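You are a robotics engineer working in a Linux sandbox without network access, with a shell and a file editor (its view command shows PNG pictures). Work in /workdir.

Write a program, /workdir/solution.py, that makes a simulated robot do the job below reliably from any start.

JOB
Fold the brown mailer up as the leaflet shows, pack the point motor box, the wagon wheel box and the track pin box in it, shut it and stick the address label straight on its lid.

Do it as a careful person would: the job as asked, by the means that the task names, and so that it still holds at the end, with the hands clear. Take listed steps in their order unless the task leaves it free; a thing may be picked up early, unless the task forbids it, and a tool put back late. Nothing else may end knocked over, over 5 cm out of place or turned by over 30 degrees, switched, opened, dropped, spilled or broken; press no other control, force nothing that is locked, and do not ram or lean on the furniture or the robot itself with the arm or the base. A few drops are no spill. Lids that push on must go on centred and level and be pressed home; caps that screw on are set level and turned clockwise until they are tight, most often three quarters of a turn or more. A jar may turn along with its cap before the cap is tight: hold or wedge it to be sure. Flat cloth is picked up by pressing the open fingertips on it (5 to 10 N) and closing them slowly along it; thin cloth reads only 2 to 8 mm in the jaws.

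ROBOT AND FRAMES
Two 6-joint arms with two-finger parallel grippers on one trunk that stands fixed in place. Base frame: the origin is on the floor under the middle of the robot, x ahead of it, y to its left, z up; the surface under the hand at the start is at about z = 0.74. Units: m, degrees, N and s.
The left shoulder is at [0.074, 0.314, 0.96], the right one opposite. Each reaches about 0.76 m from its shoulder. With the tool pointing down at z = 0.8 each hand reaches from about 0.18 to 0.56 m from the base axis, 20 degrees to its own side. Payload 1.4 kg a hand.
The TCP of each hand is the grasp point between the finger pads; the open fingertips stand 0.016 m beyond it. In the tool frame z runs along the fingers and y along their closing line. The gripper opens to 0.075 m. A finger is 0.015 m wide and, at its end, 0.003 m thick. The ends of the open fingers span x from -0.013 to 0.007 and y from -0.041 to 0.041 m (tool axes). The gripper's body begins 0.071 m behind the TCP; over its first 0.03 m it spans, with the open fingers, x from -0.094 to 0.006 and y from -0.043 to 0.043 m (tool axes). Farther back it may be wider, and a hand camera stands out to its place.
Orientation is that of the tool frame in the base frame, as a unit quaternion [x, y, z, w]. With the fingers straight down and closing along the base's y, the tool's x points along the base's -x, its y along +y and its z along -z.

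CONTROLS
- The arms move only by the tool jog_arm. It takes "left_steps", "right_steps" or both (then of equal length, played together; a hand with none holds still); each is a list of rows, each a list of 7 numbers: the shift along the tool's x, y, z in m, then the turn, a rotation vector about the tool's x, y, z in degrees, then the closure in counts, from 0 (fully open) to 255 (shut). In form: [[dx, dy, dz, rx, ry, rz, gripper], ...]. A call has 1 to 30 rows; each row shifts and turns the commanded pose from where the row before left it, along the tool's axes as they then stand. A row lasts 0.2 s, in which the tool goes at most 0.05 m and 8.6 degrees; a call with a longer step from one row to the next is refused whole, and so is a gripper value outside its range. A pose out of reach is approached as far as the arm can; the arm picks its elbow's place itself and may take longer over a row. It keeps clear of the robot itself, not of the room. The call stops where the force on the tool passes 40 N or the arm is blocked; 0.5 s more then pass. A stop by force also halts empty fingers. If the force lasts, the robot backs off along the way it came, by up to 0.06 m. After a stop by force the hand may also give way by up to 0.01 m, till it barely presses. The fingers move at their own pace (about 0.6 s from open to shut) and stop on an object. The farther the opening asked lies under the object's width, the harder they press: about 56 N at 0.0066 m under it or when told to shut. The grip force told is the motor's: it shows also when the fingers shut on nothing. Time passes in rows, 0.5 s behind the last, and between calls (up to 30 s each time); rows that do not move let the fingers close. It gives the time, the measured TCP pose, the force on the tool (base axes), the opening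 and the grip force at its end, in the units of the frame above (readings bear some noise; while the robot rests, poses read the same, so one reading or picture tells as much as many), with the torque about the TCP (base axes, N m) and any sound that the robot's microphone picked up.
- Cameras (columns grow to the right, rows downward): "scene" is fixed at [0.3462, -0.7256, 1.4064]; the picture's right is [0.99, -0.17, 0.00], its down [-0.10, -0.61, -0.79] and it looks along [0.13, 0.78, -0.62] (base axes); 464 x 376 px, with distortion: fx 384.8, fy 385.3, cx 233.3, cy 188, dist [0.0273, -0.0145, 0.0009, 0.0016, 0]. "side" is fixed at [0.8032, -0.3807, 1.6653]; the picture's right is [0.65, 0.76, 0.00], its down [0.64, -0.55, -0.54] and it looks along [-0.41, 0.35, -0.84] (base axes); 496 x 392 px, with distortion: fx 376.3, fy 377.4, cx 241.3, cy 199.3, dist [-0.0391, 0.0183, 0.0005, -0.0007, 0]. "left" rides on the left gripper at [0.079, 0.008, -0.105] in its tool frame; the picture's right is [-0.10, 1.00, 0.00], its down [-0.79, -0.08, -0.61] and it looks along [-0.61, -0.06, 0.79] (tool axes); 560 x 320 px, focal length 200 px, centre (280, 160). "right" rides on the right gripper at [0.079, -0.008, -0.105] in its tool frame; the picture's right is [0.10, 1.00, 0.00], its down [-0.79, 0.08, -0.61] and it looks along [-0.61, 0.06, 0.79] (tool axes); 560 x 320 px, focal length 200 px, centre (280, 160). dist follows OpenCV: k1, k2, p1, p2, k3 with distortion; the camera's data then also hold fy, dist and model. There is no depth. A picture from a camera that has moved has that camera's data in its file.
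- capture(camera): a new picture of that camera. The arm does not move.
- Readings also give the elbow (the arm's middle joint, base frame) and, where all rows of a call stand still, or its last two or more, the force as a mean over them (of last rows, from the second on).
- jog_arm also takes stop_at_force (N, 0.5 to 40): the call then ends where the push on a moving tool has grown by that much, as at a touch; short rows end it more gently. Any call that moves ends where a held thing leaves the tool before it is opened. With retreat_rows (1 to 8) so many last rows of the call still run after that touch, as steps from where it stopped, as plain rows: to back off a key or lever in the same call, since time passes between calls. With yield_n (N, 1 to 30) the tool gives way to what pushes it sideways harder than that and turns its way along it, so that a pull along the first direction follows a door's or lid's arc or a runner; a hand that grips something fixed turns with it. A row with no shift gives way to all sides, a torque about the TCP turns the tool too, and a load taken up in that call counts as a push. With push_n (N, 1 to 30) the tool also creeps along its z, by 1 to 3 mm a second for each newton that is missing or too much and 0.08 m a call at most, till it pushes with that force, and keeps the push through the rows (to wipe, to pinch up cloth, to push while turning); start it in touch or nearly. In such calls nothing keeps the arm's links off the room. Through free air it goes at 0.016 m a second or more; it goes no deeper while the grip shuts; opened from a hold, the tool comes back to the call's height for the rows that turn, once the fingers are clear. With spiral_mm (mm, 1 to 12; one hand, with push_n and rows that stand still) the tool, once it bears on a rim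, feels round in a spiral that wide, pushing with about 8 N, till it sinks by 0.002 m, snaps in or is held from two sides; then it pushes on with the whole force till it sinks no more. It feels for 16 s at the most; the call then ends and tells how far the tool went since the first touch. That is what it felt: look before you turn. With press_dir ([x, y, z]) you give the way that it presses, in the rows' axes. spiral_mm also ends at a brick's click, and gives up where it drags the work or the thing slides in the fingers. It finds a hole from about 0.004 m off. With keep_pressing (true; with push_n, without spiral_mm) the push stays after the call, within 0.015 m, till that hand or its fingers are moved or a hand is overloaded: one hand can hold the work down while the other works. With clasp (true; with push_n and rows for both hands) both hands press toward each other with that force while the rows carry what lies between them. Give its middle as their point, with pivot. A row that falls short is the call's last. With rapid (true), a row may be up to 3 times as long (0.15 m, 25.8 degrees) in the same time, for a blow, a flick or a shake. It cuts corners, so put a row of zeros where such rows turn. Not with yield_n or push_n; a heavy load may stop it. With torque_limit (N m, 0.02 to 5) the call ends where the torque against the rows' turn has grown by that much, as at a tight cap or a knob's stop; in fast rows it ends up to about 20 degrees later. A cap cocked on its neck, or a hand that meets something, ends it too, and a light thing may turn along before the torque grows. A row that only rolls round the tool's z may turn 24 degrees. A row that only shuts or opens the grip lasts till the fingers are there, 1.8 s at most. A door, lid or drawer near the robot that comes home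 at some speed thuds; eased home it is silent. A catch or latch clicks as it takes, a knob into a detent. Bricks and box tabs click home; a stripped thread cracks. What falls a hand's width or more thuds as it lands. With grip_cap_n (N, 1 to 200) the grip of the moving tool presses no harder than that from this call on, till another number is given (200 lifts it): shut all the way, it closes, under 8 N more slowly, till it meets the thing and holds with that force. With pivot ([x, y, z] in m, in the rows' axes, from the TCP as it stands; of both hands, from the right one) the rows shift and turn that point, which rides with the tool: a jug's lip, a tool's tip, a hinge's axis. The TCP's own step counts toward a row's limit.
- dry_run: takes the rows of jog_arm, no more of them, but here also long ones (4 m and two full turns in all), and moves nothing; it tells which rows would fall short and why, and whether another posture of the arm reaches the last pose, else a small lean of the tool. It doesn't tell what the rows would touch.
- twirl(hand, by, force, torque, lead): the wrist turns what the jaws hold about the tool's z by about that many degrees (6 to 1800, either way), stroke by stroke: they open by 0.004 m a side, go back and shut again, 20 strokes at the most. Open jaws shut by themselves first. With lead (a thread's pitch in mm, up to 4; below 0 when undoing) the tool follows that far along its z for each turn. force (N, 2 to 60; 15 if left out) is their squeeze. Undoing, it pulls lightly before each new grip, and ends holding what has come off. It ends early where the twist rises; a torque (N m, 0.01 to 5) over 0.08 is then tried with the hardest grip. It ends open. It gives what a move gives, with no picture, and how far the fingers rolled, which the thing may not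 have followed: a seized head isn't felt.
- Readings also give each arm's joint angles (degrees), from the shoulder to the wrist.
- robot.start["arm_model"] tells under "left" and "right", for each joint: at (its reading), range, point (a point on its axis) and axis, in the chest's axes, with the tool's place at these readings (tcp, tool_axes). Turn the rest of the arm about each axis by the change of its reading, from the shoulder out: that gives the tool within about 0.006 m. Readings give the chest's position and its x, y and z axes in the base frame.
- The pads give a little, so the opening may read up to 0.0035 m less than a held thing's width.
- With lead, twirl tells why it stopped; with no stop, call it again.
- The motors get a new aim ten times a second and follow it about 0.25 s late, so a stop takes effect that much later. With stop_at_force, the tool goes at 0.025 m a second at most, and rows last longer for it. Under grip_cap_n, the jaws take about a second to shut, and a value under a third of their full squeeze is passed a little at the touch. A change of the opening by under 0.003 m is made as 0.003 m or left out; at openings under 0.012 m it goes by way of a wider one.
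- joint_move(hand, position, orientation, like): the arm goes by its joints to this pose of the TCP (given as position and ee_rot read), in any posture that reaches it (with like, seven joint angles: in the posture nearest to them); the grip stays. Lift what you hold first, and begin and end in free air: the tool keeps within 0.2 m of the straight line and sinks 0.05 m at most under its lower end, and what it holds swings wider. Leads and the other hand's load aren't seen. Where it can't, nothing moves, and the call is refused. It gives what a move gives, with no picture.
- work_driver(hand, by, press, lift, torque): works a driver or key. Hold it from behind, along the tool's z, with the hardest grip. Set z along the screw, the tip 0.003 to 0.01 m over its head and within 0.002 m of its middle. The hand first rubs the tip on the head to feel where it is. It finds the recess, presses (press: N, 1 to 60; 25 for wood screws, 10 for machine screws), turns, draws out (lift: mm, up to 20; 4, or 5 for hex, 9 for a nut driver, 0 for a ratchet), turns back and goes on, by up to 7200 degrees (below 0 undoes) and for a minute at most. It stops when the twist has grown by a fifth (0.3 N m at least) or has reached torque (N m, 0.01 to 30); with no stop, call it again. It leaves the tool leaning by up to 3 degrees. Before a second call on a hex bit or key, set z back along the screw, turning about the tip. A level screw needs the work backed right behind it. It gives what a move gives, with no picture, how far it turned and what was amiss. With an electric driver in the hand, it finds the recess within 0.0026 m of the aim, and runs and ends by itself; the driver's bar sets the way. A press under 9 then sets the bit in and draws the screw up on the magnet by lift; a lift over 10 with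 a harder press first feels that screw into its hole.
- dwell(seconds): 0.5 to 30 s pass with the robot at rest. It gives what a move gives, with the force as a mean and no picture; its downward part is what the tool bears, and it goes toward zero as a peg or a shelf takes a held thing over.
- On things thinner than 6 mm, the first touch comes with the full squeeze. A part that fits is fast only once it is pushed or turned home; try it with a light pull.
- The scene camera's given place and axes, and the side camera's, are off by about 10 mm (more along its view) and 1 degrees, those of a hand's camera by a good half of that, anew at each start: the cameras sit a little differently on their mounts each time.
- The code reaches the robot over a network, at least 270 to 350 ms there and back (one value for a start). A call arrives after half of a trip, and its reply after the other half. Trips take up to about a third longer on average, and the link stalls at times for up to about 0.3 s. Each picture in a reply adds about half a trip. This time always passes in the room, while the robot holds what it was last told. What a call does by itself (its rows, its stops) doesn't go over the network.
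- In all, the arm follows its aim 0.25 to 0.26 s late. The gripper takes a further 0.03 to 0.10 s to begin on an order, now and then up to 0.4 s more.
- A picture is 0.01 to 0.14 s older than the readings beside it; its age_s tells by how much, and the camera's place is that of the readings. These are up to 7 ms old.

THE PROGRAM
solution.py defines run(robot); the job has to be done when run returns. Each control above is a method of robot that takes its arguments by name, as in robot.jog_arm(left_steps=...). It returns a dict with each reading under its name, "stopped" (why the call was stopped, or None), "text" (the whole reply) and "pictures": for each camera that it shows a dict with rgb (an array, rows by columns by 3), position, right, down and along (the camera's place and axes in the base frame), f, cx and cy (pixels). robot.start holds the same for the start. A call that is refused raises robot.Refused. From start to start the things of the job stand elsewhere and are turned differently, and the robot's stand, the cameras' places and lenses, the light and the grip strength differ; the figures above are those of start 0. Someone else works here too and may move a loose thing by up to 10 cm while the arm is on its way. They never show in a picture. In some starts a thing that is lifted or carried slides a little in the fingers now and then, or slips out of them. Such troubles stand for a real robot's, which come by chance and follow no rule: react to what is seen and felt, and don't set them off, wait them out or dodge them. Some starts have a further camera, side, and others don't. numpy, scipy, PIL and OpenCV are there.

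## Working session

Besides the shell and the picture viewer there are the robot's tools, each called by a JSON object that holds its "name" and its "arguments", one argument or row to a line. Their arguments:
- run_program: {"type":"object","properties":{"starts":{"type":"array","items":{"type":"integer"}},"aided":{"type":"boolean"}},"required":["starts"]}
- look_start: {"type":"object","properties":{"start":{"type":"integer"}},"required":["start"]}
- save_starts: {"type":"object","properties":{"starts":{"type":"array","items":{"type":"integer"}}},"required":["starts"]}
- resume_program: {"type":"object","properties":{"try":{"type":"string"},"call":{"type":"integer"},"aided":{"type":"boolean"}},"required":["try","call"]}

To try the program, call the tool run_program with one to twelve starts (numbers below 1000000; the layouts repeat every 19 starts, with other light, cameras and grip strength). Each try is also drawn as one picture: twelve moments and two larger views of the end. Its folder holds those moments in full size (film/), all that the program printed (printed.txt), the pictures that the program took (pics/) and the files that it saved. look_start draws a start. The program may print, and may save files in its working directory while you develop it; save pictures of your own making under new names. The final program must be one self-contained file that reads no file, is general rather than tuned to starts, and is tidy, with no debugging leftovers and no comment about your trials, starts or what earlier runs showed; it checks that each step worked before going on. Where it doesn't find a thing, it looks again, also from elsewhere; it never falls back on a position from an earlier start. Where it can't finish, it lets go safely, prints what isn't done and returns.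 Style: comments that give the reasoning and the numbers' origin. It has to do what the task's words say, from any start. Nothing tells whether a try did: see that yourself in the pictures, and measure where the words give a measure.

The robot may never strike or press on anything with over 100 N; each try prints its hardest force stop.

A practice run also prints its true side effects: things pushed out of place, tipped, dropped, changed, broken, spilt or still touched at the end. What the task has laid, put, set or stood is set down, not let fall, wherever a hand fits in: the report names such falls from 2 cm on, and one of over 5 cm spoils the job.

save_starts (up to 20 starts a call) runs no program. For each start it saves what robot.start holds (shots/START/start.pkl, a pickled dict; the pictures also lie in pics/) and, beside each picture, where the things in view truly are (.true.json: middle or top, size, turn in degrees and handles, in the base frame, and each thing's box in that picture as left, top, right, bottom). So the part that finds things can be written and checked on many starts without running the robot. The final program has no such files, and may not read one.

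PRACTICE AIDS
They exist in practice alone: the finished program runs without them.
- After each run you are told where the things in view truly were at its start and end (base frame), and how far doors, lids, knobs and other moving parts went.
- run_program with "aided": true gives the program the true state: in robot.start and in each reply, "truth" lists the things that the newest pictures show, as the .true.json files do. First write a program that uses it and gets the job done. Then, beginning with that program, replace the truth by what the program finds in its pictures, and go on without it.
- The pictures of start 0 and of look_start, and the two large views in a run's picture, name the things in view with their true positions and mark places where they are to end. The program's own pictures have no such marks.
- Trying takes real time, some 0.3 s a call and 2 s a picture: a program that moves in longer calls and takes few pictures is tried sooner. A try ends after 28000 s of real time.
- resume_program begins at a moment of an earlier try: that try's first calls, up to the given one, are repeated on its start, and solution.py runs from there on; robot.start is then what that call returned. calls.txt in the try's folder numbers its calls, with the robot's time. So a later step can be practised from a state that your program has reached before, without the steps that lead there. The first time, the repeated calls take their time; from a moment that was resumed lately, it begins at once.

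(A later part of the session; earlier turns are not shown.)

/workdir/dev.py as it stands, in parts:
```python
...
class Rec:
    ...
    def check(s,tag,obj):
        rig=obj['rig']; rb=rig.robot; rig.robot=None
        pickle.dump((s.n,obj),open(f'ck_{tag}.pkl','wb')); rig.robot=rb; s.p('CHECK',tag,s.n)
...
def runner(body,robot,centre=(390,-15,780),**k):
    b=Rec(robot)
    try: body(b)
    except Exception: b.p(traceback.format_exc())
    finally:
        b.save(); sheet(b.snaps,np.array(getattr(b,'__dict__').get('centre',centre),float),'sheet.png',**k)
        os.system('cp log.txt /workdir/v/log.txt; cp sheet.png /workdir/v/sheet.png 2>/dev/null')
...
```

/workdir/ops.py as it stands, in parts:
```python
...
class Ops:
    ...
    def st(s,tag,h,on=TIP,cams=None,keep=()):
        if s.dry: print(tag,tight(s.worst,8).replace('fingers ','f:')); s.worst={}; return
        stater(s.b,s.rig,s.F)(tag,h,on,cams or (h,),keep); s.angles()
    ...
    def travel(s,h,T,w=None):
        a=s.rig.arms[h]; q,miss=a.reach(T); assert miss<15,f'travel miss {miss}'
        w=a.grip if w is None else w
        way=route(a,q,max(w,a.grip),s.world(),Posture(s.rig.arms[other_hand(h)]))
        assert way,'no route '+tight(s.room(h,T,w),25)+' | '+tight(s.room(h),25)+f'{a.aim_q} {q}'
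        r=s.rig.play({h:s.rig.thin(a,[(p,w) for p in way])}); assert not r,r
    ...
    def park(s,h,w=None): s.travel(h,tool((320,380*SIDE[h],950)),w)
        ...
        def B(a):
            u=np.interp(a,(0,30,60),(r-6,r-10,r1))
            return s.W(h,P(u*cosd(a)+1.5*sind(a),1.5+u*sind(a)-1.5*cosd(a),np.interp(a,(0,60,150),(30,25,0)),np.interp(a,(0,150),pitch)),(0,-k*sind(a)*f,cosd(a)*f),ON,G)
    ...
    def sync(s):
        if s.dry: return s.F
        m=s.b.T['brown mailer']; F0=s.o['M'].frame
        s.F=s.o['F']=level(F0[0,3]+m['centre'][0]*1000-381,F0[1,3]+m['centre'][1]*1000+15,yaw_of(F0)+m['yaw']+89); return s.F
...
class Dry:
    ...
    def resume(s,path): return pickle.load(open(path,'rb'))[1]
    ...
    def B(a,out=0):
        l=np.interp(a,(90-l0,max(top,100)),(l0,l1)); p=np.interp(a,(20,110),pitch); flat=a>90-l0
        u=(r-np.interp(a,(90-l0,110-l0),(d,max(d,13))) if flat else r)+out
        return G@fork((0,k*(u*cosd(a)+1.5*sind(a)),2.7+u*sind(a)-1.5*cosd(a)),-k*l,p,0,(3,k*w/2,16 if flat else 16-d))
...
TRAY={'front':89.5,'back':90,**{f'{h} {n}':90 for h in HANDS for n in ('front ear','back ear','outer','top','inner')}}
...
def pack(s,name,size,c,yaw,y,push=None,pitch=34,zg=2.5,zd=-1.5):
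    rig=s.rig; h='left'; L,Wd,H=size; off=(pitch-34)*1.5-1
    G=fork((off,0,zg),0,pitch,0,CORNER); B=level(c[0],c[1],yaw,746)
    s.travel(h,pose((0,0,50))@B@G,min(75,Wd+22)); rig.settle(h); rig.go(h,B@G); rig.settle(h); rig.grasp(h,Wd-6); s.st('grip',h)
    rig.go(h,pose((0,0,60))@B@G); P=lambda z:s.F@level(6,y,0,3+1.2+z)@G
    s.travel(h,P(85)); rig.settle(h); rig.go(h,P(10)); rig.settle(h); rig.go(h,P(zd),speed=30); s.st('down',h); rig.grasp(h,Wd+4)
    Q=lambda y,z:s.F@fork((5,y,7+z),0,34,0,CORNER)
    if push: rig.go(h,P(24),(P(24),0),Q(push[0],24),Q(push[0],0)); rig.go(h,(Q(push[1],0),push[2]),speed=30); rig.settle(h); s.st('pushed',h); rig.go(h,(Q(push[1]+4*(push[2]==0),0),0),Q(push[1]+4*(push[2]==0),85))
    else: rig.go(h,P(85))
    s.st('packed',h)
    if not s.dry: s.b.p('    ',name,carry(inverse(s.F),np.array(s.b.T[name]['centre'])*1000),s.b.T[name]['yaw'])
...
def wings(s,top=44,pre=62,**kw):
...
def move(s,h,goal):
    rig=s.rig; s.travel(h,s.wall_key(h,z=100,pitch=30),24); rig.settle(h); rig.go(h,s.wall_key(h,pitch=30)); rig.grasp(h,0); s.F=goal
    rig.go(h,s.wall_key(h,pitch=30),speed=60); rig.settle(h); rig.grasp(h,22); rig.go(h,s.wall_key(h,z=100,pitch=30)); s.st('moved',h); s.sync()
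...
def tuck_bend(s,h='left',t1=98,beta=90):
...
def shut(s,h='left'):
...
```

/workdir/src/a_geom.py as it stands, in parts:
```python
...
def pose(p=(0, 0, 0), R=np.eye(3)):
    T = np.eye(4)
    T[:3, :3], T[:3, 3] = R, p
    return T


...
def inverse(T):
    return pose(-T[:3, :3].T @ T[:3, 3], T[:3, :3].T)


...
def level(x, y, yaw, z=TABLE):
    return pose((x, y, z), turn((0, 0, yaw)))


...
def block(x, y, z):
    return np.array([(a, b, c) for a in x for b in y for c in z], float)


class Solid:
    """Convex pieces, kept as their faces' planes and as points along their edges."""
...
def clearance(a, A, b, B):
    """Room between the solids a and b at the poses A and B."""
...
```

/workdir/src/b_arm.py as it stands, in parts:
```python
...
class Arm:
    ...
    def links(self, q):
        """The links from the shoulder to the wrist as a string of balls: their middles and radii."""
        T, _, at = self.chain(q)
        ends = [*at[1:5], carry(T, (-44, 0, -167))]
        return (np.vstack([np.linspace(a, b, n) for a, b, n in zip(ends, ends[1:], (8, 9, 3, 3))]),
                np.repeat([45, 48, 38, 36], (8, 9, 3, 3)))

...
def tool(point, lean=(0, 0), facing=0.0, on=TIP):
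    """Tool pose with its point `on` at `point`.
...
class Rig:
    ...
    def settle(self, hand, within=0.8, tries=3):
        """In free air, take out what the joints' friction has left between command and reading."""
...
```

```bash
cd /workdir; cat src/c_mailer.py src/d_see.py src/e_room.py
```

```text
# ---------------------------------------------------------------- the mailer

# The mailer's frame lies on the table under the middle of its floor: x runs from the front wall
# to the lid, y to the left. The blank's measures are taken from pictures of it lying flat.
CARD = 3.0
HALF_X, HALF_Y = 56.5, 93.3         # the floor, crease to crease
WALL = 73.2                         # height of a wall, crease to crease
EAR_Y, LID_Y, LID = 90.0, 82.0, 110.0
STRIP, INNER = 6.8, 71.0            # the top and the inner leaf of a side wall


def mirrored(half):
    return half + [(x, -y) for x, y in half[::-1]]


def blank():
    """Panels as name: (parent, point on the crease, crease axis, convex outline), parents first."""
    mid, back, top = CARD / 2, HALF_X + WALL, HALF_Y + WALL
    panels = {"floor": (None, None, None, mirrored([(-HALF_X, HALF_Y), (HALF_X, HALF_Y)])),
              "front": ("floor", (-HALF_X, 0, mid), (0, 1, 0), mirrored([(-129.1, EAR_Y), (-HALF_X, EAR_Y)])),
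              "back": ("floor", (HALF_X, 0, mid), (0, -1, 0), mirrored([(HALF_X, EAR_Y), (back, EAR_Y)])),
              "lid": ("back", (back, 0, mid), (0, -1, 0), mirrored([(back, LID_Y), (back + LID, LID_Y)])),
              "tuck": ("lid", (back + LID, 0, mid), (0, -1, 0),
                       mirrored([(back + LID, 77.4), (290, 77.4), (302.6, 72.3), (307.9, 59.5)]))}
    ear = [(60.5, EAR_Y), (60.5, 142.1), (111.5, 142.1), (126.3, 118), (127.3, EAR_Y)]
    wing = [(133, LID_Y), (138, 100), (151, 121.5), (165, 134.5), (181, 146), (211, 146), (234, LID_Y)]
    for hand, s in SIDE.items():
        for name, parent, y, outline in (
                ("front ear", "front", EAR_Y, [(-x, y) for x, y in ear]),
                ("back ear", "back", EAR_Y, ear),
                ("outer", "floor", HALF_Y, [(-58, HALF_Y), (-58, top), (58, top), (58, HALF_Y)]),
                ("top", hand + " outer", top, [(-53, top), (-53, top + STRIP), (53, top + STRIP), (53, top)]),
                ("inner", hand + " top", top + STRIP, [(-52.7, top + STRIP), (-51.8, top + STRIP + INNER),
                                                       (51.8, top + STRIP + INNER), (52.7, top + STRIP)]),
                ("wing", "lid", LID_Y, wing)):
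            panels[f"{hand} {name}"] = (parent, (0, s * y, mid), (s, 0, 0), [(a, s * b) for a, b in outline])
    # Outlines run anticlockwise, so that an edge's outward normal lies to its right.
    return {n: (p, None if c is None else np.array(c, float), a,
                cv2.convexHull(np.array(o, np.float32))[:, 0].astype(float)) for n, (p, c, a, o) in panels.items()}


PANELS = blank()
CREASES = [n for n in PANELS if n != "floor"]
SLABS = {n: Solid([np.array([(*p, z) for p in panel[3] for z in (0, CARD)])]) for n, panel in PANELS.items()}


def unfold(angles):
    """Pose of every panel in the mailer's frame, from a dict of crease angles (flat where none is given)."""
    poses = {}
    for name, (parent, point, axis, _) in PANELS.items():
        poses[name] = np.eye(4) if parent is None else poses[parent] @ about(point, axis, angles.get(name, 0.0))
    return poses


# ---------------------------------------------------------------- seeing the mailer

def rim_points(spacing=5.0):
    """Points along every panel's outline: panel number, flat position, outward normal."""
    rows = []
    for k, (_, _, _, outline) in enumerate(PANELS.values()):
        for a, b in zip(outline, np.roll(outline, -1, 0)):
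            length = np.linalg.norm(b - a) - 4      # corners are left out: they blur
            count, along = int(np.ceil(length / spacing)), unit(b - a)
            rows += [(k, *(a + along * (2 + (i + 0.5) * length / count)), 0, along[1], -along[0], 0)
                     for i in range(count if length > 4 else 0)]
    rows = np.array(rows)
    rows = rows[(rows[:, 1] > -128) | (abs(rows[:, 2]) > 13)]   # the front wall's thumb notch
    return rows[:, 0].astype(int), rows[:, 1:4], rows[:, 4:7]


RIM_PANEL, RIM_AT, RIM_OUT = rim_points()


def hangs_on(panel, crease):
    return panel == crease or panel is not None and hangs_on(PANELS[panel][0], crease)


MOVED_BY = np.array([[hangs_on(p, c) for c in CREASES] for p in PANELS], float)


class Mailer:
    """Where the mailer is and how far each crease is folded."""

    def __init__(self, frame, angles=None):
        self.frame, self.angles = frame, {**dict.fromkeys(CREASES, 0.0), **(angles or {})}

    def copy(self):
        return Mailer(self.frame.copy(), self.angles)

    def panels(self):
        return np.array([self.frame @ T for T in unfold(self.angles).values()])

    def hits(self, eye, points):
        """How far along each ray from the eye through a point it meets each panel: 1 at the point, inf never."""
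        out = np.full((len(points), len(PANELS)), np.inf)
        for k, (T, (_, _, _, outline)) in enumerate(zip(self.panels(), PANELS.values())):
            e, p = carry(inverse(T), eye), carry(inverse(T), points)
            sides = unit(np.roll(outline, -1, 0) - outline) @ [[0, -1], [1, 0]]
            for z in (0.3, CARD - 0.3):
                t = (z - e[2]) / np.where(abs(p[:, 2] - e[2]) < 1e-9, 1e-9, p[:, 2] - e[2])
                spot = e[:2] + t[:, None] * (p - e)[:, :2]
                inside = (spot @ sides.T - (outline * sides).sum(1)).max(1) < 0.3
                out[:, k] = np.minimum(out[:, k], np.where(inside & (t > 0), t, np.inf))
        return out

    def outline_in(self, view):
        """The rim points in sight: index, place, pixel, outward direction in the picture, and if card lies behind."""
        T = self.panels()[RIM_PANEL]
        R, eye = T[:, :3, :3], view.pose[:3, 3]
        low = np.einsum("nij,nj->ni", R, RIM_AT) + T[:, :3, 3]
        out, up = np.einsum("nij,nj->ni", R, RIM_OUT), R[:, :, 2]
        # Of a cut edge's two lines the outline is the far one where the cut faces the camera.
        above, facing = ((eye - low) * up).sum(1) > CARD / 2, ((eye - low) * out).sum(1) > 0
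        X = low + up * CARD * (above != facing)[:, None]
        uv = view.pixels(X)
        along = view.pixels(X + np.cross(up, out)) - uv
        normal = unit(along) @ [[0, -1], [1, 0]]
        outward = ((view.pixels(X + out) - uv) * normal).sum(1)
        normal *= np.sign(outward)[:, None]
        scale = view.depth(X) / view.f[0]       # mm a pixel
        ok = (view.depth(X) > 25) & view.shows(uv) & (np.linalg.norm(along, axis=1) * scale > 0.25)
        index = np.flatnonzero(ok)
        X, uv, normal, scale = X[ok], uv[ok], normal[ok], scale[ok]
        side = (normal @ view.pose[:3, :2].T) * scale[:, None]
        distance = np.linalg.norm(X - eye, axis=1)
        inner, outer = self.hits(eye, X - 0.5 * side), self.hits(eye, X + 3.5 * side)
        inner[np.arange(len(X)), RIM_PANEL[index]] = np.inf
        clear = (1 - inner.min(1)) * distance < 5
        beyond = (outer.min(1) - 1) * distance
        return index[clear], X[clear], uv[clear], normal[clear], beyond[clear]


def peaks(score):
    """Place of each row's highest value, to a fraction of a sample, and that value."""
    k = np.clip(score.argmax(1), 1, score.shape[1] - 2)
    a, b, c = (score[np.arange(len(k)), k + i] for i in (-1, 0, 1))
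    return k + np.clip(0.5 * (a - c) / np.minimum(a - 2 * b + c, -1e-6), -1, 1), b


def card_edges(view, mailer, reach):
    """Look along the normals of the expected outline for the step from brown card to anything greyer."""
    index, X, uv, normal, beyond = mailer.outline_in(view)
    keep = np.isinf(beyond)
    index, X, uv, normal = index[keep], X[keep], uv[keep], normal[keep]
    if not len(index):
        return index, X, uv, normal, 0
    steps = np.arange(-reach - 3, reach + 3.01, 0.5)
    line = uv[:, None] + normal[:, None] * steps[:, None]
    rgb, shown = view.sample(line), view.shows(line)
    redness = rgb[..., 0] - rgb[..., 2]
    tint = redness / (rgb.sum(-1) + 10)
    # Card is about 0.2 redder than the grey table by this measure, whatever the light's cast.
    usable = (tint[:, :-12] - tint[:, 12:] > 0.07) & shown[:, :-12] & shown[:, 12:]
    at, strength = peaks((redness[:, 4:-8] - redness[:, 8:-4]) * usable)
    offset = -reach + 0.5 * at
    ok = (strength > 4) & (abs(offset) < reach - 0.3)
    return index[ok], X[ok], uv[ok] + normal[ok] * offset[ok, None], normal[ok], len(ok)


def fit_mailer(views, mailer, loose, creases=None, shake=(0.8, 0.25), reaches=(12, 7, 4, 2.5, 2.5)):
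    """Move the model until its outline lies on the card's edges in the views.

    loose: spreads of the frame's six freedoms; creases: spread of each angle that may change;
    shake: how far each camera may be off (mm, degrees). Returns the model with its support noted.
    """
    creases = creases or {}
    columns = [CREASES.index(c) for c in creases]
    spread = np.r_[loose, list(creases.values()), np.tile(np.repeat(shake, 3), len(views))] + 1e-6
    x, first, told = np.zeros(len(spread)), 6 + len(columns), [v.pose for v in views]

    def place():
        frame = pose(mailer.frame[:3, 3] + x[:3], turn(x[3:6]) @ mailer.frame[:3, :3])
        for i, (view, T) in enumerate(zip(views, told)):
            d = x[first + 6 * i:first + 6 * i + 6]
            view.pose = pose(T[:3, 3] + d[:3], turn(d[3:]) @ T[:3, :3])
        return Mailer(frame, {**mailer.angles, **{c: mailer.angles[c] + a for c, a in zip(creases, x[6:])}})

    for reach in reaches:
        model = place()
        found = [card_edges(v, model, reach) for v in views]
        panels = model.panels()
        local = [np.einsum("nij,nj->ni", np.linalg.inv(panels)[RIM_PANEL[f[0]]], np.c_[f[1], np.ones(len(f[1]))]) for f in found]
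        for _ in range(3):
            model = place()
            panels = model.panels()
            rows, misses = [], []
            for i, (view, (index, _, seen, normal, _)) in enumerate(zip(views, found)):
                X = np.einsum("nij,nj->ni", panels[RIM_PANEL[index]], local[i])[:, :3]
                uv = view.pixels(X)
                pull = np.stack([((view.pixels(X + e) - uv) * normal).sum(1) for e in np.eye(3)], -1)
                J = np.zeros((len(X), len(x)))
                J[:, :3], J[:, 3:6] = pull, np.radians(np.cross(X - model.frame[:3, 3], pull))
                for j, k in enumerate(columns):
                    _, point, axis, _ = PANELS[CREASES[k]]
                    lever = np.cross(X - carry(panels[k + 1], point), pull) @ (panels[k + 1][:3, :3] @ axis)
                    J[:, 6 + j] = np.radians(lever) * MOVED_BY[RIM_PANEL[index], k]
                J[:, first + 6 * i:first + 6 * i + 6] = -np.c_[pull, np.radians(np.cross(X - view.pose[:3, 3], pull))]
                rows.append(J)
                misses.append(((seen - uv) * normal).sum(1))
            J, miss = np.vstack(rows), np.concatenate(misses)
            width = reach / 4       # neighbouring points err alike, hence the generous 2.5 below
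            weight = 1 / (1 + (miss / width) ** 2) / (2.5 * width) ** 2
            H = J.T @ (J * weight[:, None]) + np.diag(spread ** -2)
            x += np.linalg.solve(H, J.T @ (weight * miss) - x / spread ** 2)
    model = place()
    model.cameras = [v.pose for v in views]
    for view, T in zip(views, told):
        view.pose = T
    model.information = H
    model.doubt = dict(zip(("x", "y", "z", "roll", "pitch", "yaw", *creases), np.sqrt(np.diag(np.linalg.inv(H)))))
    model.met = int((abs(miss) < 1).sum())
    model.share = model.met / max(sum(f[4] for f in found), 1)
    return model


# ---------------------------------------------------------------- calibration

def finger_edges(opening):
    """Points on the fingers' outline, its direction there, and the way out in the picture."""
    rows = []
    for s in (-1, 1):
        lines = [(0, 1, 8, 1), (1, 2, 12, 1)] + ([(3, 4, 8, -1)] if opening > 55 else [])
        for a, b, count, way in lines:
            for t in np.linspace(0.1, 0.85, count):
                point = FINGER[a] + (FINGER[b] - FINGER[a]) * t + (0, opening / 2, 0)
                rows.append((*point * (1, s, 1), *unit(FINGER[b] - FINGER[a]) * (1, s, 1), way * s, 0))
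        rows += [(*(FINGER[0] * (1, 0.6, 1) + (0, opening / 2, 0)) * (1, s, 1), 0, 1, 0, 0, -1)] * 2
    return np.split(np.array(rows), (3, 6), axis=1)


def finger_offset(arm, views):
    """How far the camera sits off its told place on the hand, from where it sees the dark fingers."""
    lines = []
    for view in views:
        X, along, way = finger_edges(view.opening)
        normal = unit(view.pixels(X + along, arm.lens) - view.pixels(X, arm.lens)) @ [[0, -1], [1, 0]]
        lines.append((view, X, normal * np.sign((normal * way).sum(1))[:, None]))

    def contrast(view, uv, normal):
        return view.sample(uv + 0.75 * normal)[..., 0] - view.sample(uv - 0.75 * normal)[..., 0]

    grid = np.stack(np.meshgrid(*[np.arange(-16.5, 17, 1.5)] * 3), -1).reshape(-1, 3)
    score = sum(np.tanh(contrast(v, v.pixels(X - grid[:, None], arm.lens), n) / 20).sum(1) for v, X, n in lines[:3])
    offset = grid[score.argmax()]
    for reach in (3, 2, 1.5):
        steps, rows, misses = np.arange(-reach, reach + 0.01, 0.25), [], []
        for view, X, normal in lines:
            uv, J = slopes(lambda d: view.pixels(X - d, arm.lens), offset)
            at, strength = peaks(contrast(view, uv[:, None] + normal[:, None] * steps[:, None], normal[:, None]))
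            rows.append(np.einsum("ni,nij->nj", normal, J)[strength > 15])
            misses.append((0.25 * at - reach)[strength > 15])
        J, miss = np.vstack(rows), np.concatenate(misses)
        weight = 1 / (1 + (3 * miss / reach) ** 2)
        offset = offset + np.linalg.solve(J.T @ (J * weight[:, None]) + 0.01 * np.eye(3), J.T @ (weight * miss))
    return offset


def sight(view, mailer):
    """The camera's pose in the flat blank's frame and its covariance, or None where the fit is poor."""
    fit = fit_mailer([view], mailer, np.zeros(6), shake=(15, 3), reaches=(22, 14, 8, 4, 2.5, 2.5))
    if fit.met < 60 or fit.share < 0.6:
        return None
    return view, inverse(mailer.frame) @ fit.cameras[0], np.linalg.inv(fit.information[6:, 6:])


def calibrate(rig, sights, frame):
    """Fit the blank's place and the errors of arms and fixed cameras to all sightings of the blank."""
    fingers = {h: finger_offset(a, [s[0] for s in sights if s[0].hand == h]) for h, a in rig.arms.items()}
    spread = np.r_[ERROR_SPREAD, ERROR_SPREAD, 50, 50, 10]
    expected = np.zeros(len(spread))
    for i, hand in enumerate(HANDS):
        expected[24 * i + 18:24 * i + 21], spread[24 * i + 18:24 * i + 21] = fingers[hand], 0.3
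    mine = [s for s in sights if s[0].hand]
    weights = [rig.arms[s[0].hand].weight(s[0].q) for s in mine]
    play = np.diag(np.r_[0.8, 0.8, 0.5, 0.15, 0.15, 0.15] ** 2)     # backlash and the readings' rounding
    scales = [np.linalg.inv(np.linalg.cholesky(s[2] + play)) for s in mine]

    def misses(x):
        out = []
        for (view, seen, _), weight, scale in zip(mine, weights, scales):
            arm, e = rig.arms[view.hand], x[24 * HANDS.index(view.hand):][:24]
            out.append(scale @ gap(arm.true(view.q, e, weight) @ arm.mount(e), frame @ level(*x[48:], 0) @ seen))
        return np.array(out)

    x = expected.copy()
    for round_ in range(4):
        miss, J = slopes(misses, x)
        trust = np.repeat(1 / (1 + (miss ** 2).sum(1) / 20) if round_ else np.ones(len(miss)), 6)
        J = J.reshape(-1, len(x))
        x -= np.linalg.solve(J.T @ (J * trust[:, None]) + np.diag(spread ** -2),
                             J.T @ (trust * miss.ravel()) + (x - expected) / spread ** 2)
    for i, hand in enumerate(HANDS):
        rig.arms[hand].errors = x[24 * i:24 * i + 24]
    frame = frame @ level(*x[48:], 0)
    for view, seen, _ in sights:
        if not view.hand:
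            d = inverse(view.told) @ frame @ seen
            rig.fixed[view.name] = np.r_[d[:3, 3], turn_of(d)]
    return frame, np.sqrt((miss ** 2).mean(1))


# ---------------------------------------------------------------- keeping clear

# The stand that carries the arms, measured in the fixed cameras' pictures; it overhangs the table.
STAND = Solid([block((-100, 170), (-430, 430), (850, 880))], 25)


class Posture:
    """An arm at given joint readings, with what is needed to measure its room."""

    def __init__(self, arm, q=None, opening=None):
        self.q = arm.aim_q if q is None else q
        self.tool = arm.true(self.q)
        self.solids = hand_solids(int(round(arm.grip if opening is None else opening)))
        self.balls, self.radii = arm.links(self.q)

    def from_body(self, solid, T, first=0):
        """Room between a solid and all of the arm but its fingers."""
        links = solid.distance(carry(inverse(T), self.balls[first:])) - self.radii[first:]
        return min(links.min(), clearance(self.solids[1], self.tool, solid, T))

    def from_fingers(self, solid, T):
        return clearance(self.solids[0], self.tool, solid, T)

    def from_arm(self, other):
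        links = np.linalg.norm(self.balls[:, None] - other.balls, axis=2) - self.radii[:, None] - other.radii
        mine = [min(self.from_body(s, other.tool), self.from_fingers(s, other.tool)) for s in other.solids]
        theirs = [(s.distance(carry(inverse(self.tool), other.balls)) - other.radii).min() for s in self.solids]
        return min(links.min(), *mine, *theirs)

    def room(self, things, other=None):
        """Room to everything, by name; a name that starts with "fingers" is the fingers' room."""
        lowest = [carry(self.tool, s.points)[:, 2].min() for s in self.solids]
        out = {"fingers table": lowest[0] - TABLE, "table": min(lowest[1], (self.balls[:, 2] - self.radii).min()) - TABLE,
               "stand": min(self.from_body(STAND, np.eye(4), 8), self.from_fingers(STAND, np.eye(4)))}
        for name, (solid, T) in things.items():
            out[name], out["fingers " + name] = self.from_body(solid, T), self.from_fingers(solid, T)
        if other:
            out["other arm"] = self.from_arm(other)
        return out


def other_hand(hand):
    return HANDS[hand == "left"]


def panels_of(mailer):
    return {name: (SLABS[name], T) for name, T in zip(PANELS, mailer.panels())}


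def route(arm, goal, opening, things, other, margin=18.0):
    """Joint readings that lead through free air from where the arm is to the goal's, or None.

    The stops on offer lie up, back and aside from both ends, on the arm's own side, and at random
    near those. The shortest way over them is tried, and a leg that is not free is struck out.
    """
    def room(q):
        return np.array(list(Posture(arm, q, opening).room(things, other).values()))

    def far(a, b):
        return abs(a - b) @ [1, 1, 0.8, 0.4, 0.3, 0.2]      # about 8 mm of the hand's way a unit

    ends = [(q, room(q)) for q in (arm.aim_q, goal)]
    # The robot guards itself against its stand and its other arm, so there the margin only has to spare a refusal.
    margin = np.array([{"stand": 5, "other arm": 10}.get(n, margin) for n in Posture(arm).room(things, other)])

    def fits(q):
        """Near its ends a route may be as tight as they are; from there the margin grows."""
        return (room(q) >= np.min([margin] + [np.minimum(r, r / 2) - 2 + 0.5 * far(q, end) for end, r in ends], axis=0)).all()

    @cache
    def free(i, k):
        count = int(np.ceil(max(far(stops[i], stops[k]) / 2.5, 1)))
        return all(fits(stops[i] + (stops[k] - stops[i]) * n / count) for n in sorted(range(1, count), key=lambda n: -(n & -n)))

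    def offers():
        """More and more stops: none, then the likely ones, then random ones."""
        yield []
        poses = [pose(distance * unit(way)) @ arm.true(q) for q, _ in ends for distance in (45, 130)
                 for way in (UP, -arm.true(q)[:3, 2], (-1, arm.side, 1), (0, arm.side, 0.2))]
        yield ([arm.solve(T, ends[i // 8][0])[0] for i, T in enumerate(poses)]
               + [arm.reach(tool((x, y * arm.side, 940), (20, 0)))[0] for x, y in ((320, 240), (340, 400), (480, 420))])
        for _ in range(4):
            yield [np.clip(stops[i] + dice.normal(0, [10, 10, 12, 18, 18, 30]), arm.low(), arm.high())
                   for i in dice.integers(len(stops), size=25)]

    stops, dice = [arm.aim_q, goal], np.random.default_rng(0)
    for offer in offers():
        stops += filter(fits, offer)
        cost = (far(np.array(stops)[:, None], np.array(stops)) + 5) ** 2    # short legs are likelier to be free
        while (before := dijkstra(cost, indices=1, return_predecessors=True)[1])[0] > 0:
            way = [0]
            while way[-1] != 1:
                way.append(before[way[-1]])
            blocked = next((leg for leg in zip(way, way[1:]) if not free(*sorted(leg))), None)
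            if not blocked:
                for i in range(len(way) - 2, 0, -1):
                    if free(*sorted((way[i - 1], way[i + 1]))):
                        del way[i]
                return [stops[i] for i in way[1:]]
            cost[blocked] = cost[blocked[::-1]] = 0
    return None
```

```bash
cd /workdir; cat dev.py show.sh; for n in 005 049 054 058 059 060 067 068; do echo "#### $n"; cat runs/${n}_start0/solution.py; done
```

```text
"""dev helpers: loads src/*.py into one namespace, records calls, checkpoints"""
import glob, pickle, time, os, sys, traceback, types
lib=types.ModuleType('lib'); sys.modules['lib']=lib
for _f in sorted(glob.glob('/workdir/src/*.py')): exec(compile(open(_f).read(),_f,'exec'),lib.__dict__)
from lib import *
np.set_printoptions(precision=1,suppress=True,linewidth=170)
class Rec:
    def __init__(s,robot):
        s.r=robot; s.start=robot.start; s.Refused=robot.Refused; s.log=[('start',{},robot.start)]; s.f=open('log.txt','w'); s.n=0; s.T={}; s.snaps=[]
    def __getattr__(s,n):
        if n.startswith('__'): raise AttributeError(n)
        def f(**k):
            r=getattr(s.r,n)(**k); s.log.append((n,k,r)); s.n+=1
            if n=='capture':
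                for t in r.get('truth',[]): s.T[t['name'].replace('brown mailer ','')]=dict(t,n=s.n)
            if r.get('stopped'): s.p('   STOP',s.n,r['stopped'][:110])
            for key in r:
                if 'sound' in key or 'hear' in key or 'reach' in key: s.p('   NOTE',s.n,key[:30],r[key])
            return r
        return f
    def save(s): pickle.dump(s.log,open('log.pkl','wb'))
    def p(s,*a): print(*[round(float(x),1) if isinstance(x,(float,np.floating)) else x for x in a],file=s.f,flush=True)
    def truth(s,since=0):
        short=lambda n:''.join(w[0] for w in n.split()[:-1]).upper()+n.split()[-1]
        out=[f"{short(n)}={t['now']:.0f}" for n,t in s.T.items() if 'now' in t and t['n']>since and abs(t['now'])>0.9]
        m=s.T.get('brown mailer')
        if m and m['n']>since: out.append(f"M={[round(c*1000) for c in m['centre']]},{m['yaw']+90:.0f},t{m['tilt']}")
        return ' '.join(out)
    def snap(s,tag,cams=('scene','side'),keep=None):
        n=s.n
        for c in cams:
            im=s.capture(camera=c)['pictures'][c]
            if keep is None or c in keep: s.snaps.append((tag,c,im))
        s.p(f'[{s.n}]',tag,s.truth(n))
    def check(s,tag,obj):
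        rig=obj['rig']; rb=rig.robot; rig.robot=None
        pickle.dump((s.n,obj),open(f'ck_{tag}.pkl','wb')); rig.robot=rb; s.p('CHECK',tag,s.n)
    def resume(s,path):
        s.n,obj=pickle.load(open(path,'rb')); obj['rig'].robot=s; return obj
def sheet(snaps,centre,path,cols=4,size=300,span=400):
    tiles=[]
    for tag,c,im in snaps:
        v=View(im);rgb=(255*(v.rgb/255.)**0.75).astype(np.uint8)
        if c in('scene','side'):
            u=v.pixels(np.array([centre]))[0];r=span/2*v.f[0]/v.depth(centre);k=size/2/r
            t=cv2.warpAffine(rgb,np.array([[k,0,size/2-k*u[0]],[0,k,size/2-k*u[1]]]),(size,size),flags=cv2.INTER_CUBIC)
        else:
            t=cv2.resize(rgb[::-1,::-1][:,120:440],(size,size),interpolation=cv2.INTER_AREA)
        cv2.putText(t,tag,(3,14),0,0.5,(255,255,0),1);tiles.append(t)
    if not tiles: return
    while len(tiles)%cols: tiles.append(0*tiles[0])
    cv2.imwrite(path,np.vstack([np.hstack(tiles[i:i+cols]) for i in range(0,len(tiles),cols)])[...,::-1])
def runner(body,robot,centre=(390,-15,780),**k):
    b=Rec(robot)
    try: body(b)
    except Exception: b.p(traceback.format_exc())
    finally:
        b.save(); sheet(b.snaps,np.array(getattr(b,'__dict__').get('centre',centre),float),'sheet.png',**k)
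        os.system('cp log.txt /workdir/v/log.txt; cp sheet.png /workdir/v/sheet.png 2>/dev/null')
def start_cal(b):
    o=b.resume('/workdir/runs/005_start0/ck_cal.pkl')
    for a in o['rig'].arms.values(): a.errors[20]-=2
    return o
def stater(b,rig,F):
    def st(tag,h='left',on=TIP,cams=None,keep=()):
        a=rig.arms[h]; n=b.n
        for c in cams or (h,'side','scene'):
            im=b.capture(camera=c)['pictures'][c]
            if c in keep: b.snaps.append((tag,c,im))
        b.p(f'[{b.n}]',tag,carry(inverse(F)@a.now(),on),a.force,f'w{a.opening:.0f}',b.truth(n))
    return st
SHELF=Solid([block((-100,170),(-430,430),(850,880))],25)
def room(arm,q,op,M=None,other=None,things=()):
    """clearances by name; other=(arm,q,op)"""
    T=arm.true(q); fing,body=hand_solids(int(round(op))); c,r=arm.links(q); out={}
    out['table']=min(carry(T,body.points)[:,2].min(),(c[:,2]-r).min())-TABLE
    out['ftable']=carry(T,fing.points)[:,2].min()-TABLE
    sol=[('shelf',SHELF,np.eye(4))]+list(things)
    if M is not None: sol+=[(n,SLABS[n],P) for n,P in zip(PANELS,M.panels())]
    for n,s,P in sol:
        k=8 if n=='shelf' else 0
        out['f:'+n]=clearance(fing,T,s,P); out[n]=min(clearance(body,T,s,P),(s.distance(carry(inverse(P),c[k:]))-r[k:]).min())
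    if other:
        a2,q2,op2=other; T2=a2.true(q2); s2=hand_solids(int(round(op2))); c2,r2=a2.links(q2)
        out['other']=min(*[clearance(a,T,b,T2) for a in (fing,body) for b in s2],(np.linalg.norm(c[:,None]-c2,axis=2)-r[:,None]-r2).min(),
            *[(b.distance(carry(inverse(T2),c))-r).min() for b in s2],*[(b.distance(carry(inverse(T),c2))-r2).min() for b in (fing,body)])
    return out
def report(tag,arm,T,op,M=None,other=None,things=(),lim=12,q0=None):
    q,miss=arm.reach(T) if q0 is None else arm.solve(T,q0)
    r=room(arm,q,op,M,other,things)
    print(tag,f'miss {miss:.0f}' if miss>1 else '',np.round(q).astype(int),' '.join(f'{k}={v:.0f}' for k,v in sorted(r.items(),key=lambda x:x[1]) if v<lim))
    return q
def offline():
    class R: start=pickle.load(open('/workdir/shots/0/start.pkl','rb'))
    return Rig(R)
def fork(point,roll=0,pitch=0,facing=0,on=TIP):
    R=turn((0,0,facing))@turn((roll,0,0))@turn((0,-pitch,0))@np.diag([-1.,1,-1])
    return pose(np.asarray(point,float)-R@np.asarray(on,float),R)
#!/bin/bash
sed -E 's/([LR](Owall|Fear|Bear|Wtop|Iwall)|[FB]wall)=(88|89|90|91) //g' /workdir/v/log.txt | sed -E "s/[LR](Wtop|Iwall)=(8[45]|9[456]) //g" | grep -v '^ *[~^]' | cut -c1-190 | tail -${1:-45}
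#### 005
import sys; sys.path.insert(0,'/workdir')
from dev import *
def body(b):
    rig=Rig(b); T={t['name']:t for t in b.start['truth']}['brown mailer']
    M=Mailer(level(T['centre'][0]*1000,T['centre'][1]*1000,T['yaw']+90)); c=M.frame[:3,3]
    park=lambda h: rig.swing(h,tool((300,430*SIDE[h],950)))
    park('left'); S=[]
    for h in ('right','left'):
        s=SIDE[h]
        for dx,dy,z,lean,facing,op in ((0,0,170,(15,-15),-20,75),(-20,50,110,(0,0),0,0),(0,100,90,(10,-35),0,75),(40,-30,110,(30,-10),30,0),(0,20,100,(15,-15),-80,75),(-60,0,130,(20,5),-120,0),(60,40,80,(35,-25),-40,75)):
            rig.swing(h,tool(c+(dx,s*dy,z),(lean[0],s*lean[1]),s*facing),op); rig.note(b.dwell(seconds=0.5))
            v=rig.look(h); r=sight(v,M); b.p(h,rig.arms[h].q,r is not None)
            if r: S.append(r)
        park(h)
    for cam in rig.fixed:
        r=sight(rig.look(cam),M); b.p(cam,r is not None)
        if r: S.append(r)
    t=time.time(); M.frame,res=calibrate(rig,S,M.frame); b.p(M.frame[:3,3],yaw_of(M.frame),res,time.time()-t,rig.fixed)
    for h in HANDS: b.p(rig.arms[h].errors.round(2).tolist())
    for h in HANDS:
        a=rig.arms[h]; s=SIDE[h]
        for at,lean,f in (((0,0),(0,0),0),((-30,60*s),(20,-20*s),-60*s)):
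            rig.swing(h,M.frame@tool((*at,60),lean,f),0); rig.go(h,M.frame@tool((*at,12),lean,f)); rig.settle(h); o=[]
            for z in (8,4,0,-4):
                rig.go(h,M.frame@tool((*at,z),lean,f)); o.append((float(carry(inverse(M.frame)@a.now(),TIP)[2].round(1)),float(a.force[2])))
            b.p(h,o); rig.go(h,M.frame@tool((*at,60),lean,f))
        park(h)
    b.check('cal',dict(rig=rig,M=M))
def run(robot): runner(body,robot)
#### 049
import sys; sys.path.insert(0,'/workdir')
from ops import *
def body(b):
    o=b.resume('/workdir/runs/028_start0/ck_ears.pkl'); s=Ops(b,o); rig=s.rig; s.st('s','left',cams=('side',)); F=s.sync(); s.A.update({'left back ear':89,'right back ear':89}); s.park('left')
    h='right'; s.travel(h,s.ear_grip(h,0,0,(95,36))@pose((0,0,-35)),20)
    s.wall_stroke(h,0,59,24,55); s.wall_stroke(h,24,83,35,55); E=s.wall_stroke(h,35,96,42,55); rig.go(h,E(42)@pose((0,0,-45)),slack=30); s.st('free',h,cams=(h,'side')); F=s.sync(); s.park(h)
    s.slide(level(425,F[1,3],0),spots=((-10,125),(-10,-125))); F=s.F; s.park('right'); s.park('left'); b.check('back',o)
    h='left'; s.nip(h,F@level(-56.5,25,-90,0),-1,72.6,top=30); s.expect(front=10); F=s.sync(); assert s.A['front']>4
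    G=F@level(-56.5,35,-90,0); s.park(h); args=dict(top=150,w=30,l0=28,l1=0,pitch=(10,38)); B,_=fold_path(G,-1,72.6,s.A['front'],**args)
    s.hold('right',[(10,-55),(25,-55),(25,-40)],(0,0,-26),s.postures(h,[B(a) for a in (60,110,150)],30),[{'front':120},{'front':150}])
    s.fold(h,G,-1,72.6,s.A['front'],f=2.5,**args); s.expect(front=83)
    s.st('front','left',cams=('left','side')); F=s.sync(); b.check('front',o)
    for h in HANDS:
        g=other_hand(h); k=SIDE[h]
        for x in HANDS: s.lift(x); s.park(x)
        s.hold(g,[(-10,-k*135)],(0,0,-22)); s.curl(h); F=s.sync()
    for x in HANDS: s.lift(x); s.park(x)
    s.st('end','left',cams=('side','scene'),keep=('side',)); s.sync(); b.check('ears',o)
def run(robot): runner(body,robot,centre=(430,-15,780),size=250)
if __name__=='__main__': body(Dry())
#### 054
import sys; sys.path.insert(0,'/workdir')
from ops import *
def body(b):
    o=b.resume('/workdir/runs/049_start0/ck_back.pkl'); s=Ops(b,o); rig=s.rig; F=s.F
    h='left'; s.nip(h,F@level(-56.5,25,-90,0),-1,72.6,top=30); s.expect(front=10); F=s.sync(); assert s.A['front']>4
    G=F@level(-56.5,35,-90,0); s.park(h); args=dict(top=160,w=30,l0=28,l1=0,pitch=(10,36)); B,_=fold_path(G,-1,72.6,s.A['front'],**args)
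    s.hold('right',[(10,-55),(25,-55),(25,-40)],(0,0,-24),s.postures(h,[B(a) for a in (60,110,150)],30),[{'front':120},{'front':150}])
    s.fold(h,G,-1,72.6,s.A['front'],f=2.5,**args); s.expect(front=89,left_front_ear=-36,right_front_ear=-36); F=s.sync(); b.check('front',o)
    for h in HANDS:
        g=other_hand(h); k=SIDE[h]
        for x in HANDS: s.lift(x); s.park(x)
        s.hold(g,[(0,-k*130)],(0,0,-22),s.postures(h,[twist_key(s,h,a) for a in (12,60,110,140,162)],30)); s.twist(h); F=s.sync()
    for x in HANDS: s.lift(x); s.park(x)
    s.drag('left',level(345,-15,0)); F=s.F; b.check('ears',o)
    h='left'; s.nip(h,F@level(-15,173.1,0,0),1,71,top=26); F=s.sync()
    g='right'; at=(110,28); a0=s.A['back']; s.travel(g,s.ear_grip(g,a0,46-91+a0,at)@pose((0,0,-35)),20); s.wall_stroke(g,a0,91,None,46,at); s.expect(back=90); F=s.sync()
    s.side_lift(h,pitch=24); F=s.sync(); b.check('lifted',o)
    s.side_roll(h); b.check('squeeze',o); rig.grasp(h,7); s.st('squeeze',h); rig.grasp(h,40); s.st('open',h,keep=(h,))
def run(robot): runner(body,robot,centre=(360,15,780),size=250,span=300)
if __name__=='__main__': body(Dry())
#### 058
import sys; sys.path.insert(0,'/workdir')
from ops import *
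def body(b):
    o=b.resume('/workdir/runs/057_start0/ck_squeeze.pkl'); s=Ops(b,o); rig=s.rig; s.A.update({'left outer':90,'left top':85,'left inner':95})
    s.st('a','left'); F=s.sync(); g='right'; h='left'
    rig.grasp(h,16); rig.go(h,s.wall_key(h)); rig.settle(h); rig.grasp(h,0); s.st('hold',h)
    rig.grasp(g,16); rig.go(g,rig.arms[g].now()@pose((0,0,-45)),slack=20); s.st('free',g); s.park(g)
    G=level(362,-15,0); rig.go(h,s.wall_key(h,G),speed=40); rig.settle(h); s.F=G; s.st('moved',h); F=s.sync(); b.check('left',o)
    s.nip(g,F@level(-38,-173.1,0,0),-1,71,top=26,pitch=13); F=s.sync()
    s.side_lift(g,pitch=24); F=s.sync(); b.check('lifted',o)
    s.side_roll(g); rig.grasp(g,7); s.st('squeeze',g); rig.grasp(g,30); s.st('open',g,cams=(g,'side','scene'),keep=('side','scene')); s.sync(); b.check('tray',o)
def run(robot): runner(body,robot,centre=(380,-15,820),size=400,span=420,cols=2)
if __name__=='__main__': body(Dry())
#### 059
import sys; sys.path.insert(0,'/workdir')
from ops import *
def body(b):
    o=b.resume('/workdir/runs/058_start0/ck_lifted.pkl'); s=Ops(b,o); rig=s.rig; g='right'; h='left'
    s.side_roll(g); rig.grasp(g,7); s.st('squeeze',g); rig.grasp(g,30); s.st('open',g,cams=(g,'side','scene'),keep=('side','scene')); s.sync(); b.check('tray',o)
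def run(robot): runner(body,robot,centre=(380,-15,820),size=400,span=420,cols=2)
if __name__=='__main__': body(Dry())
#### 060
import sys; sys.path.insert(0,'/workdir')
from ops import *
def body(b):
    o=b.resume('/workdir/runs/059_start0/ck_tray.pkl'); s=Ops(b,o); rig=s.rig; g='right'; h='left'
    K=lambda h,z:s.wall_key(h,z=z,X=22,pitch=40)@pose((0,0,-16))@pose((-3,0,0))
    rig.grasp(h,18); rig.go(h,s.wall_key(h,z=110),slack=20); s.park(h)
    for x in (g,h):
        if x==h: s.travel(h,K(h,90),18)
        rig.go(x,(K(x,25),18)); rig.settle(x)
        for z in (10,6,3,0,-3,-6):
            rig.go(x,K(x,z),speed=30); s.st(f'z{z}',x)
            if rig.arms[x].force[2]>20: break
        rig.go(x,K(x,25),K(x,90)); s.st('up',x,keep=(x,)); s.park(x)
    s.st('end',g,cams=('side','scene'),keep=('side','scene')); s.sync(); b.check('tray',o)
def run(robot): runner(body,robot,centre=(380,-15,820),size=400,span=420,cols=2)
if __name__=='__main__': body(Dry())
#### 067
import sys; sys.path.insert(0,'/workdir')
from ops import *
def body(b):
    o=b.resume('/workdir/runs/060_start0/ck_tray.pkl'); s=Ops(b,o); rig=s.rig; s.A.update(TRAY); h='left'; s.move(h,level(415,-20,0))
    s.pack('point motor box',(85,50,17),(573,393),-5,-20,(15,-13.5,0))
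    s.pack('wagon wheel box',(75,45,16),(565,311),-5,20,(-11,2.5,40))
    s.pack('track pin box',(60,40,16),(557,229),-5,2.5,zg=6.5,zd=1); s.st('all',h,keep=(h,)); s.park(h); s.sync(); b.check('packed',o)
    s.move(h,level(468,-10,0)); s.wings(); s.sync(); s.park('right'); b.check('wings',o)
    s.tuck_bend(); s.sync(); b.check('bent',o)
    s.shut(); s.sync(); b.check('shut',o)
def run(robot): runner(body,robot,centre=(475,-10,820),size=240,span=380,cols=5)
if __name__=='__main__': body(Dry())
#### 068
import sys; sys.path.insert(0,'/workdir')
from ops import *
def body(b):
    o=b.resume('/workdir/runs/067_start0/ck_shut.pkl'); s=Ops(b,o); rig=s.rig; h='left'
    P=lambda z:s.F@tool((-38,0,z),(12,-12))
    s.travel(h,P(105),0); rig.settle(h)
    for z in (84,80,77,74,71,68):
        rig.go(h,P(z),speed=30); s.st(f'z{z}',h)
        if rig.arms[h].force[2]>20: break
    rig.go(h,P(110)); s.st('free',h,keep=(h,)); s.park(h); s.st('end',h,cams=('side',),keep=('side',)); s.sync(); b.check('closed',o)
    h='right'; L=level(503,-368,-7,815); s.things['feeder']=(Solid([block((-16,102),(-60,60),(-75,0))]),L)
    for T in (L@fork((-30,0,25),0,20,0),L@fork((-55,0,5),0,60,0),L@fork((-25,20,10),0,40,-70)):
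        s.travel(h,T,75); s.st('look',h,keep=(h,))
    s.park(h)
def run(robot): runner(body,robot,centre=(475,-10,820),size=400,span=300,cols=3)
if __name__=='__main__': body(Dry())
```

```bash
cd /workdir; python3 - <<'E'
import re
p='src/e_room.py'; s=open(p).read()
s=s.replace("""        self.balls, self.radii = arm.links(self.q)
""","""        self.balls, self.radii = arm.links(self.q)
        self.load = getattr(arm, "load", None)
""")
s=s.replace("""        return clearance(self.solids[0], self.tool, solid, T)
""","""        room = clearance(self.solids[0], self.tool, solid, T)
        return min(room, clearance(self.load[0], self.tool @ self.load[1], solid, T)) if self.load else room
""")
open(p,'w').write(s)
p='ops.py'; s=open(p).read()
s=s.replace("""    rig.go(h,pose((0,0,60))@B@G); P=lambda""","""    rig.arms[h].load=(Solid([block((-L/2,L/2),(-Wd/2,Wd/2),(0,H))]),inverse(G)); rig.go(h,pose((0,0,60))@B@G); P=lambda""")
s=s.replace("""    s.travel(h,P(85)); rig.settle(h); rig.go(h,P(10))""","""    s.travel(h,P(92)); rig.arms[h].load=None; s.st('over',h); s.sync(); rig.go(h,P(85)); rig.settle(h); rig.go(h,P(10))""")
open(p,'w').write(s)
E
cat > solution.py <<'E'
import sys; sys.path.insert(0,'/workdir')
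from ops import *
def body(b):
    o=b.resume('/workdir/runs/060_start0/ck_tray.pkl'); s=Ops(b,o); rig=s.rig; s.A.update(TRAY); h='left'; s.move(h,level(415,-20,0))
    s.pack('point motor box',(85,50,17),(573,393),-5,-20,(15,-13.5,0))
    s.pack('wagon wheel box',(75,45,16),(565,311),-5,20,(-11,2.5,40))
    s.pack('track pin box',(60,40,16),(557,229),-5,2.5,zg=6.5,zd=1); s.st('all',h,keep=(h,)); s.park(h); s.sync(); b.check('packed',o)
    s.move(h,level(468,-10,0)); s.wings(); s.sync(); s.park('right'); b.check('wings',o)
    s.tuck_bend(); s.sync(); b.check('bent',o)
    s.shut(); s.sync(); b.check('shut',o)
    P=lambda z:s.F@tool((-38,0,z),(12,-12))
    s.travel(h,P(105),0); rig.settle(h)
    for z in (84,80,77,74,71,68):
        rig.go(h,P(z),speed=30); s.st(f'z{z}',h)
        if rig.arms[h].force[2]>20: break
    rig.go(h,P(110)); s.st('free',h,keep=(h,)); s.park(h); s.st('end',h,cams=('side',),keep=('side',)); s.sync(); b.check('closed',o)
def run(robot): runner(body,robot,centre=(475,-10,820),size=240,span=380,cols=5)
if __name__=='__main__': body(Dry())
E
time python3 solution.py | tail -40
```

```text
all 
moved f:left inner=-5 f:left outer=-5 f:left top=-5 f:left front ear=-4 f:front=-3
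gripped f:right wing=-3 f:left wing=-2
pre f:left wing=1 f:right wing=1
pre f:right wing=1 f:left wing=1
wings f:left wing=-3 f:right wing=-3 tuck=7
lid28 f:right wing=-2 f:left wing=-2
lid46 f:right wing=-2 f:left wing=-2
open tuck=6
free 
stop tuck=-0 f:lid=0 lid=3
grip f:tuck=1
70 
bent f:tuck=-2 f:left wing=6
free f:tuck=-1 f:left wing=7
stop f:back=-0 f:lid=0 right wing=4 lid=5
    x -2.504031460472376 [-6.3 -0.6  0.6]
    x -2.504031460472376 [0. 0. 0.]
80 f:back=-2 f:tuck=-1 f:lid=-1 right wing=6 lid=6
    x -3.3176849259514327 [-4.1 -1.1 -0.4]
    x -3.3176849259514327 [0. 0. 0.]
108 f:tuck=-1 f:back=-1 f:lid=-0 right wing=7
    x -3.3176849259514327 [-2.3 -1.4 -0.3]
    x -3.3176849259514327 [0. 0. 0.]
120 f:tuck=-1 f:back=-0 f:lid=1
    x -3.3176849259514327 [-1.2 -1.7  0.2]
    x -3.3176849259514327 [-0. -0.  0.]
in f:tuck=-1 f:back=-0 f:lid=1
off f:lid=-1 f:back=3 f:tuck=8
shut f:lid=-1
pressed f:lid=-1
free f:lid=6
z84 f:lid=6
z80 f:lid=2
z77 f:lid=-1 f:tuck=8
z74 f:lid=-1 f:tuck=8
z71 f:lid=-1 f:tuck=7
z68 f:lid=-1 f:tuck=7
free 
end 
real	0m12.500s
user	0m11.863s
sys	0m0.133s
```

{"name": "resume_program", "arguments": {
  "try": "060_start0",
  "call": 488,
  "aided": true
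}}

```text
start 0: the program ran to its end; ended at 1044 s after 235 calls; force stops 0; side effects: none; picture: runs/069_start0/film.png
truly, at the start (base frame, m): brown mailer middle [0.381, -0.015, 0.741], turned -89.0 degrees; point motor box middle [0.573, 0.393, 0.754], turned -5.0 degrees; brown mailer inside top [0.385, -0.015, 0.743], turned -89.0 degrees; wagon wheel box middle [0.565, 0.311, 0.754], turned -5.0 degrees; track pin box middle [0.557, 0.229, 0.754], turned -5.0 degrees; address label middle [0.507, -0.368, 0.815], turned -97.0 degrees; brown mailer right front ear middle [0.291, -0.131, 0.741], turned to -0.0 degrees (shut 90.0, open 0.0); brown mailer front wall middle [0.288, -0.016, 0.741], turned to 0.0 degrees (shut 90.0, open 0.0); brown mailer right outer wall middle [0.382, -0.145, 0.741], turned to -0.0 degrees (shut 90.0, open 0.0); brown mailer right wall top middle [0.383, -0.185, 0.741], turned to 0.0 degrees (shut 90.0, open 0.0); brown mailer right inner wall middle [0.383, -0.224, 0.741], turned to 0.0 degrees (shut 90.0, open 0.0); brown mailer right back ear middle [0.474, -0.13, 0.741], turned to 0.0 degrees (shut 90.0, open 0.0); brown mailer back wall middle [0.474, -0.014, 0.741], turned to -0.0 degrees (shut 90.0, open 0.0); brown mailer left front ear middle [0.288, 0.099, 0.741], turned to -0.0 degrees (shut 90.0, open 0.0); brown mailer left outer wall middle [0.38, 0.115, 0.741], turned to -0.0 degrees (shut 90.0, open 0.0); brown mailer left back ear middle [0.472, 0.101, 0.741], turned to 0.0 degrees (shut 90.0, open 0.0)
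truly, at the end (base frame, m): track pin box middle [0.478, -0.006, 0.751], turned -6.0 degrees; address label middle [0.507, -0.368, 0.815], turned -97.0 degrees; label feeder middle [0.55, -0.373, 0.777], turned -97.0 degrees; order board middle [0.566, 0.314, 0.743], turned -5.0 degrees; brown mailer right wall top middle [0.468, -0.1, 0.814], turned to 94.6 degrees (shut 90.0, open 0.0); brown mailer right lid wing middle [0.466, -0.093, 0.797], turned to 89.0 degrees (shut 90.0, open 0.0); brown mailer right outer wall middle [0.468, -0.104, 0.778], turned to 89.6 degrees (shut 90.0, open 0.0); brown mailer right inner wall middle [0.468, -0.097, 0.778], turned to 84.8 degrees (shut 90.0, open 0.0); brown mailer left wall top middle [0.477, 0.08, 0.814], turned to 94.7 degrees (shut 90.0, open 0.0); brown mailer left lid wing middle [0.474, 0.072, 0.797], turned to 89.0 degrees (shut 90.0, open 0.0); brown mailer left outer wall middle [0.477, 0.083, 0.778], turned to 89.6 degrees (shut 90.0, open 0.0); brown mailer left inner wall middle [0.477, 0.076, 0.778], turned to 84.7 degrees (shut 90.0, open 0.0); brown mailer tuck flap middle [0.42, -0.008, 0.8], turned to 98.3 degrees (shut 90.0, open 0.0); brown mailer lid middle [0.474, -0.01, 0.824], turned to 79.7 degrees (shut 90.0, open 0.0); brown mailer front wall middle [0.416, -0.007, 0.778], turned to 89.2 degrees (shut 90.0, open 0.0)
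truly, parts that move: brown mailer right front ear turns from 90 (shut) to 0 (open) degrees: -0 at the start, -0 to 89.5 on the way, 89.5 at the end; brown mailer front wall turns from 90 (shut) to 0 (open) degrees: 0 at the start, 0 to 89.6 on the way, 89.2 at the end; brown mailer right outer wall turns from 90 (shut) to 0 (open) degrees: -0 at the start, -0 to 89.7 on the way, 89.6 at the end; brown mailer right wall top turns from 90 (shut) to 0 (open) degrees: 0 at the start, 0 to 95.8 on the way, 94.6 at the end; brown mailer right inner wall turns from 90 (shut) to 0 (open) degrees: 0 at the start, 0 to 91.1 on the way, 84.8 at the end; brown mailer right back ear turns from 90 (shut) to 0 (open) degrees: 0 at the start, 0 to 89.5 on the way, 89.5 at the end; brown mailer back wall turns from 90 (shut) to 0 (open) degrees: -0 at the start, -0 to 91 on the way, 90.5 at the end; brown mailer left front ear turns from 90 (shut) to 0 (open) degrees: -0 at the start, -0 to 89.8 on the way, 89.5 at the end
```

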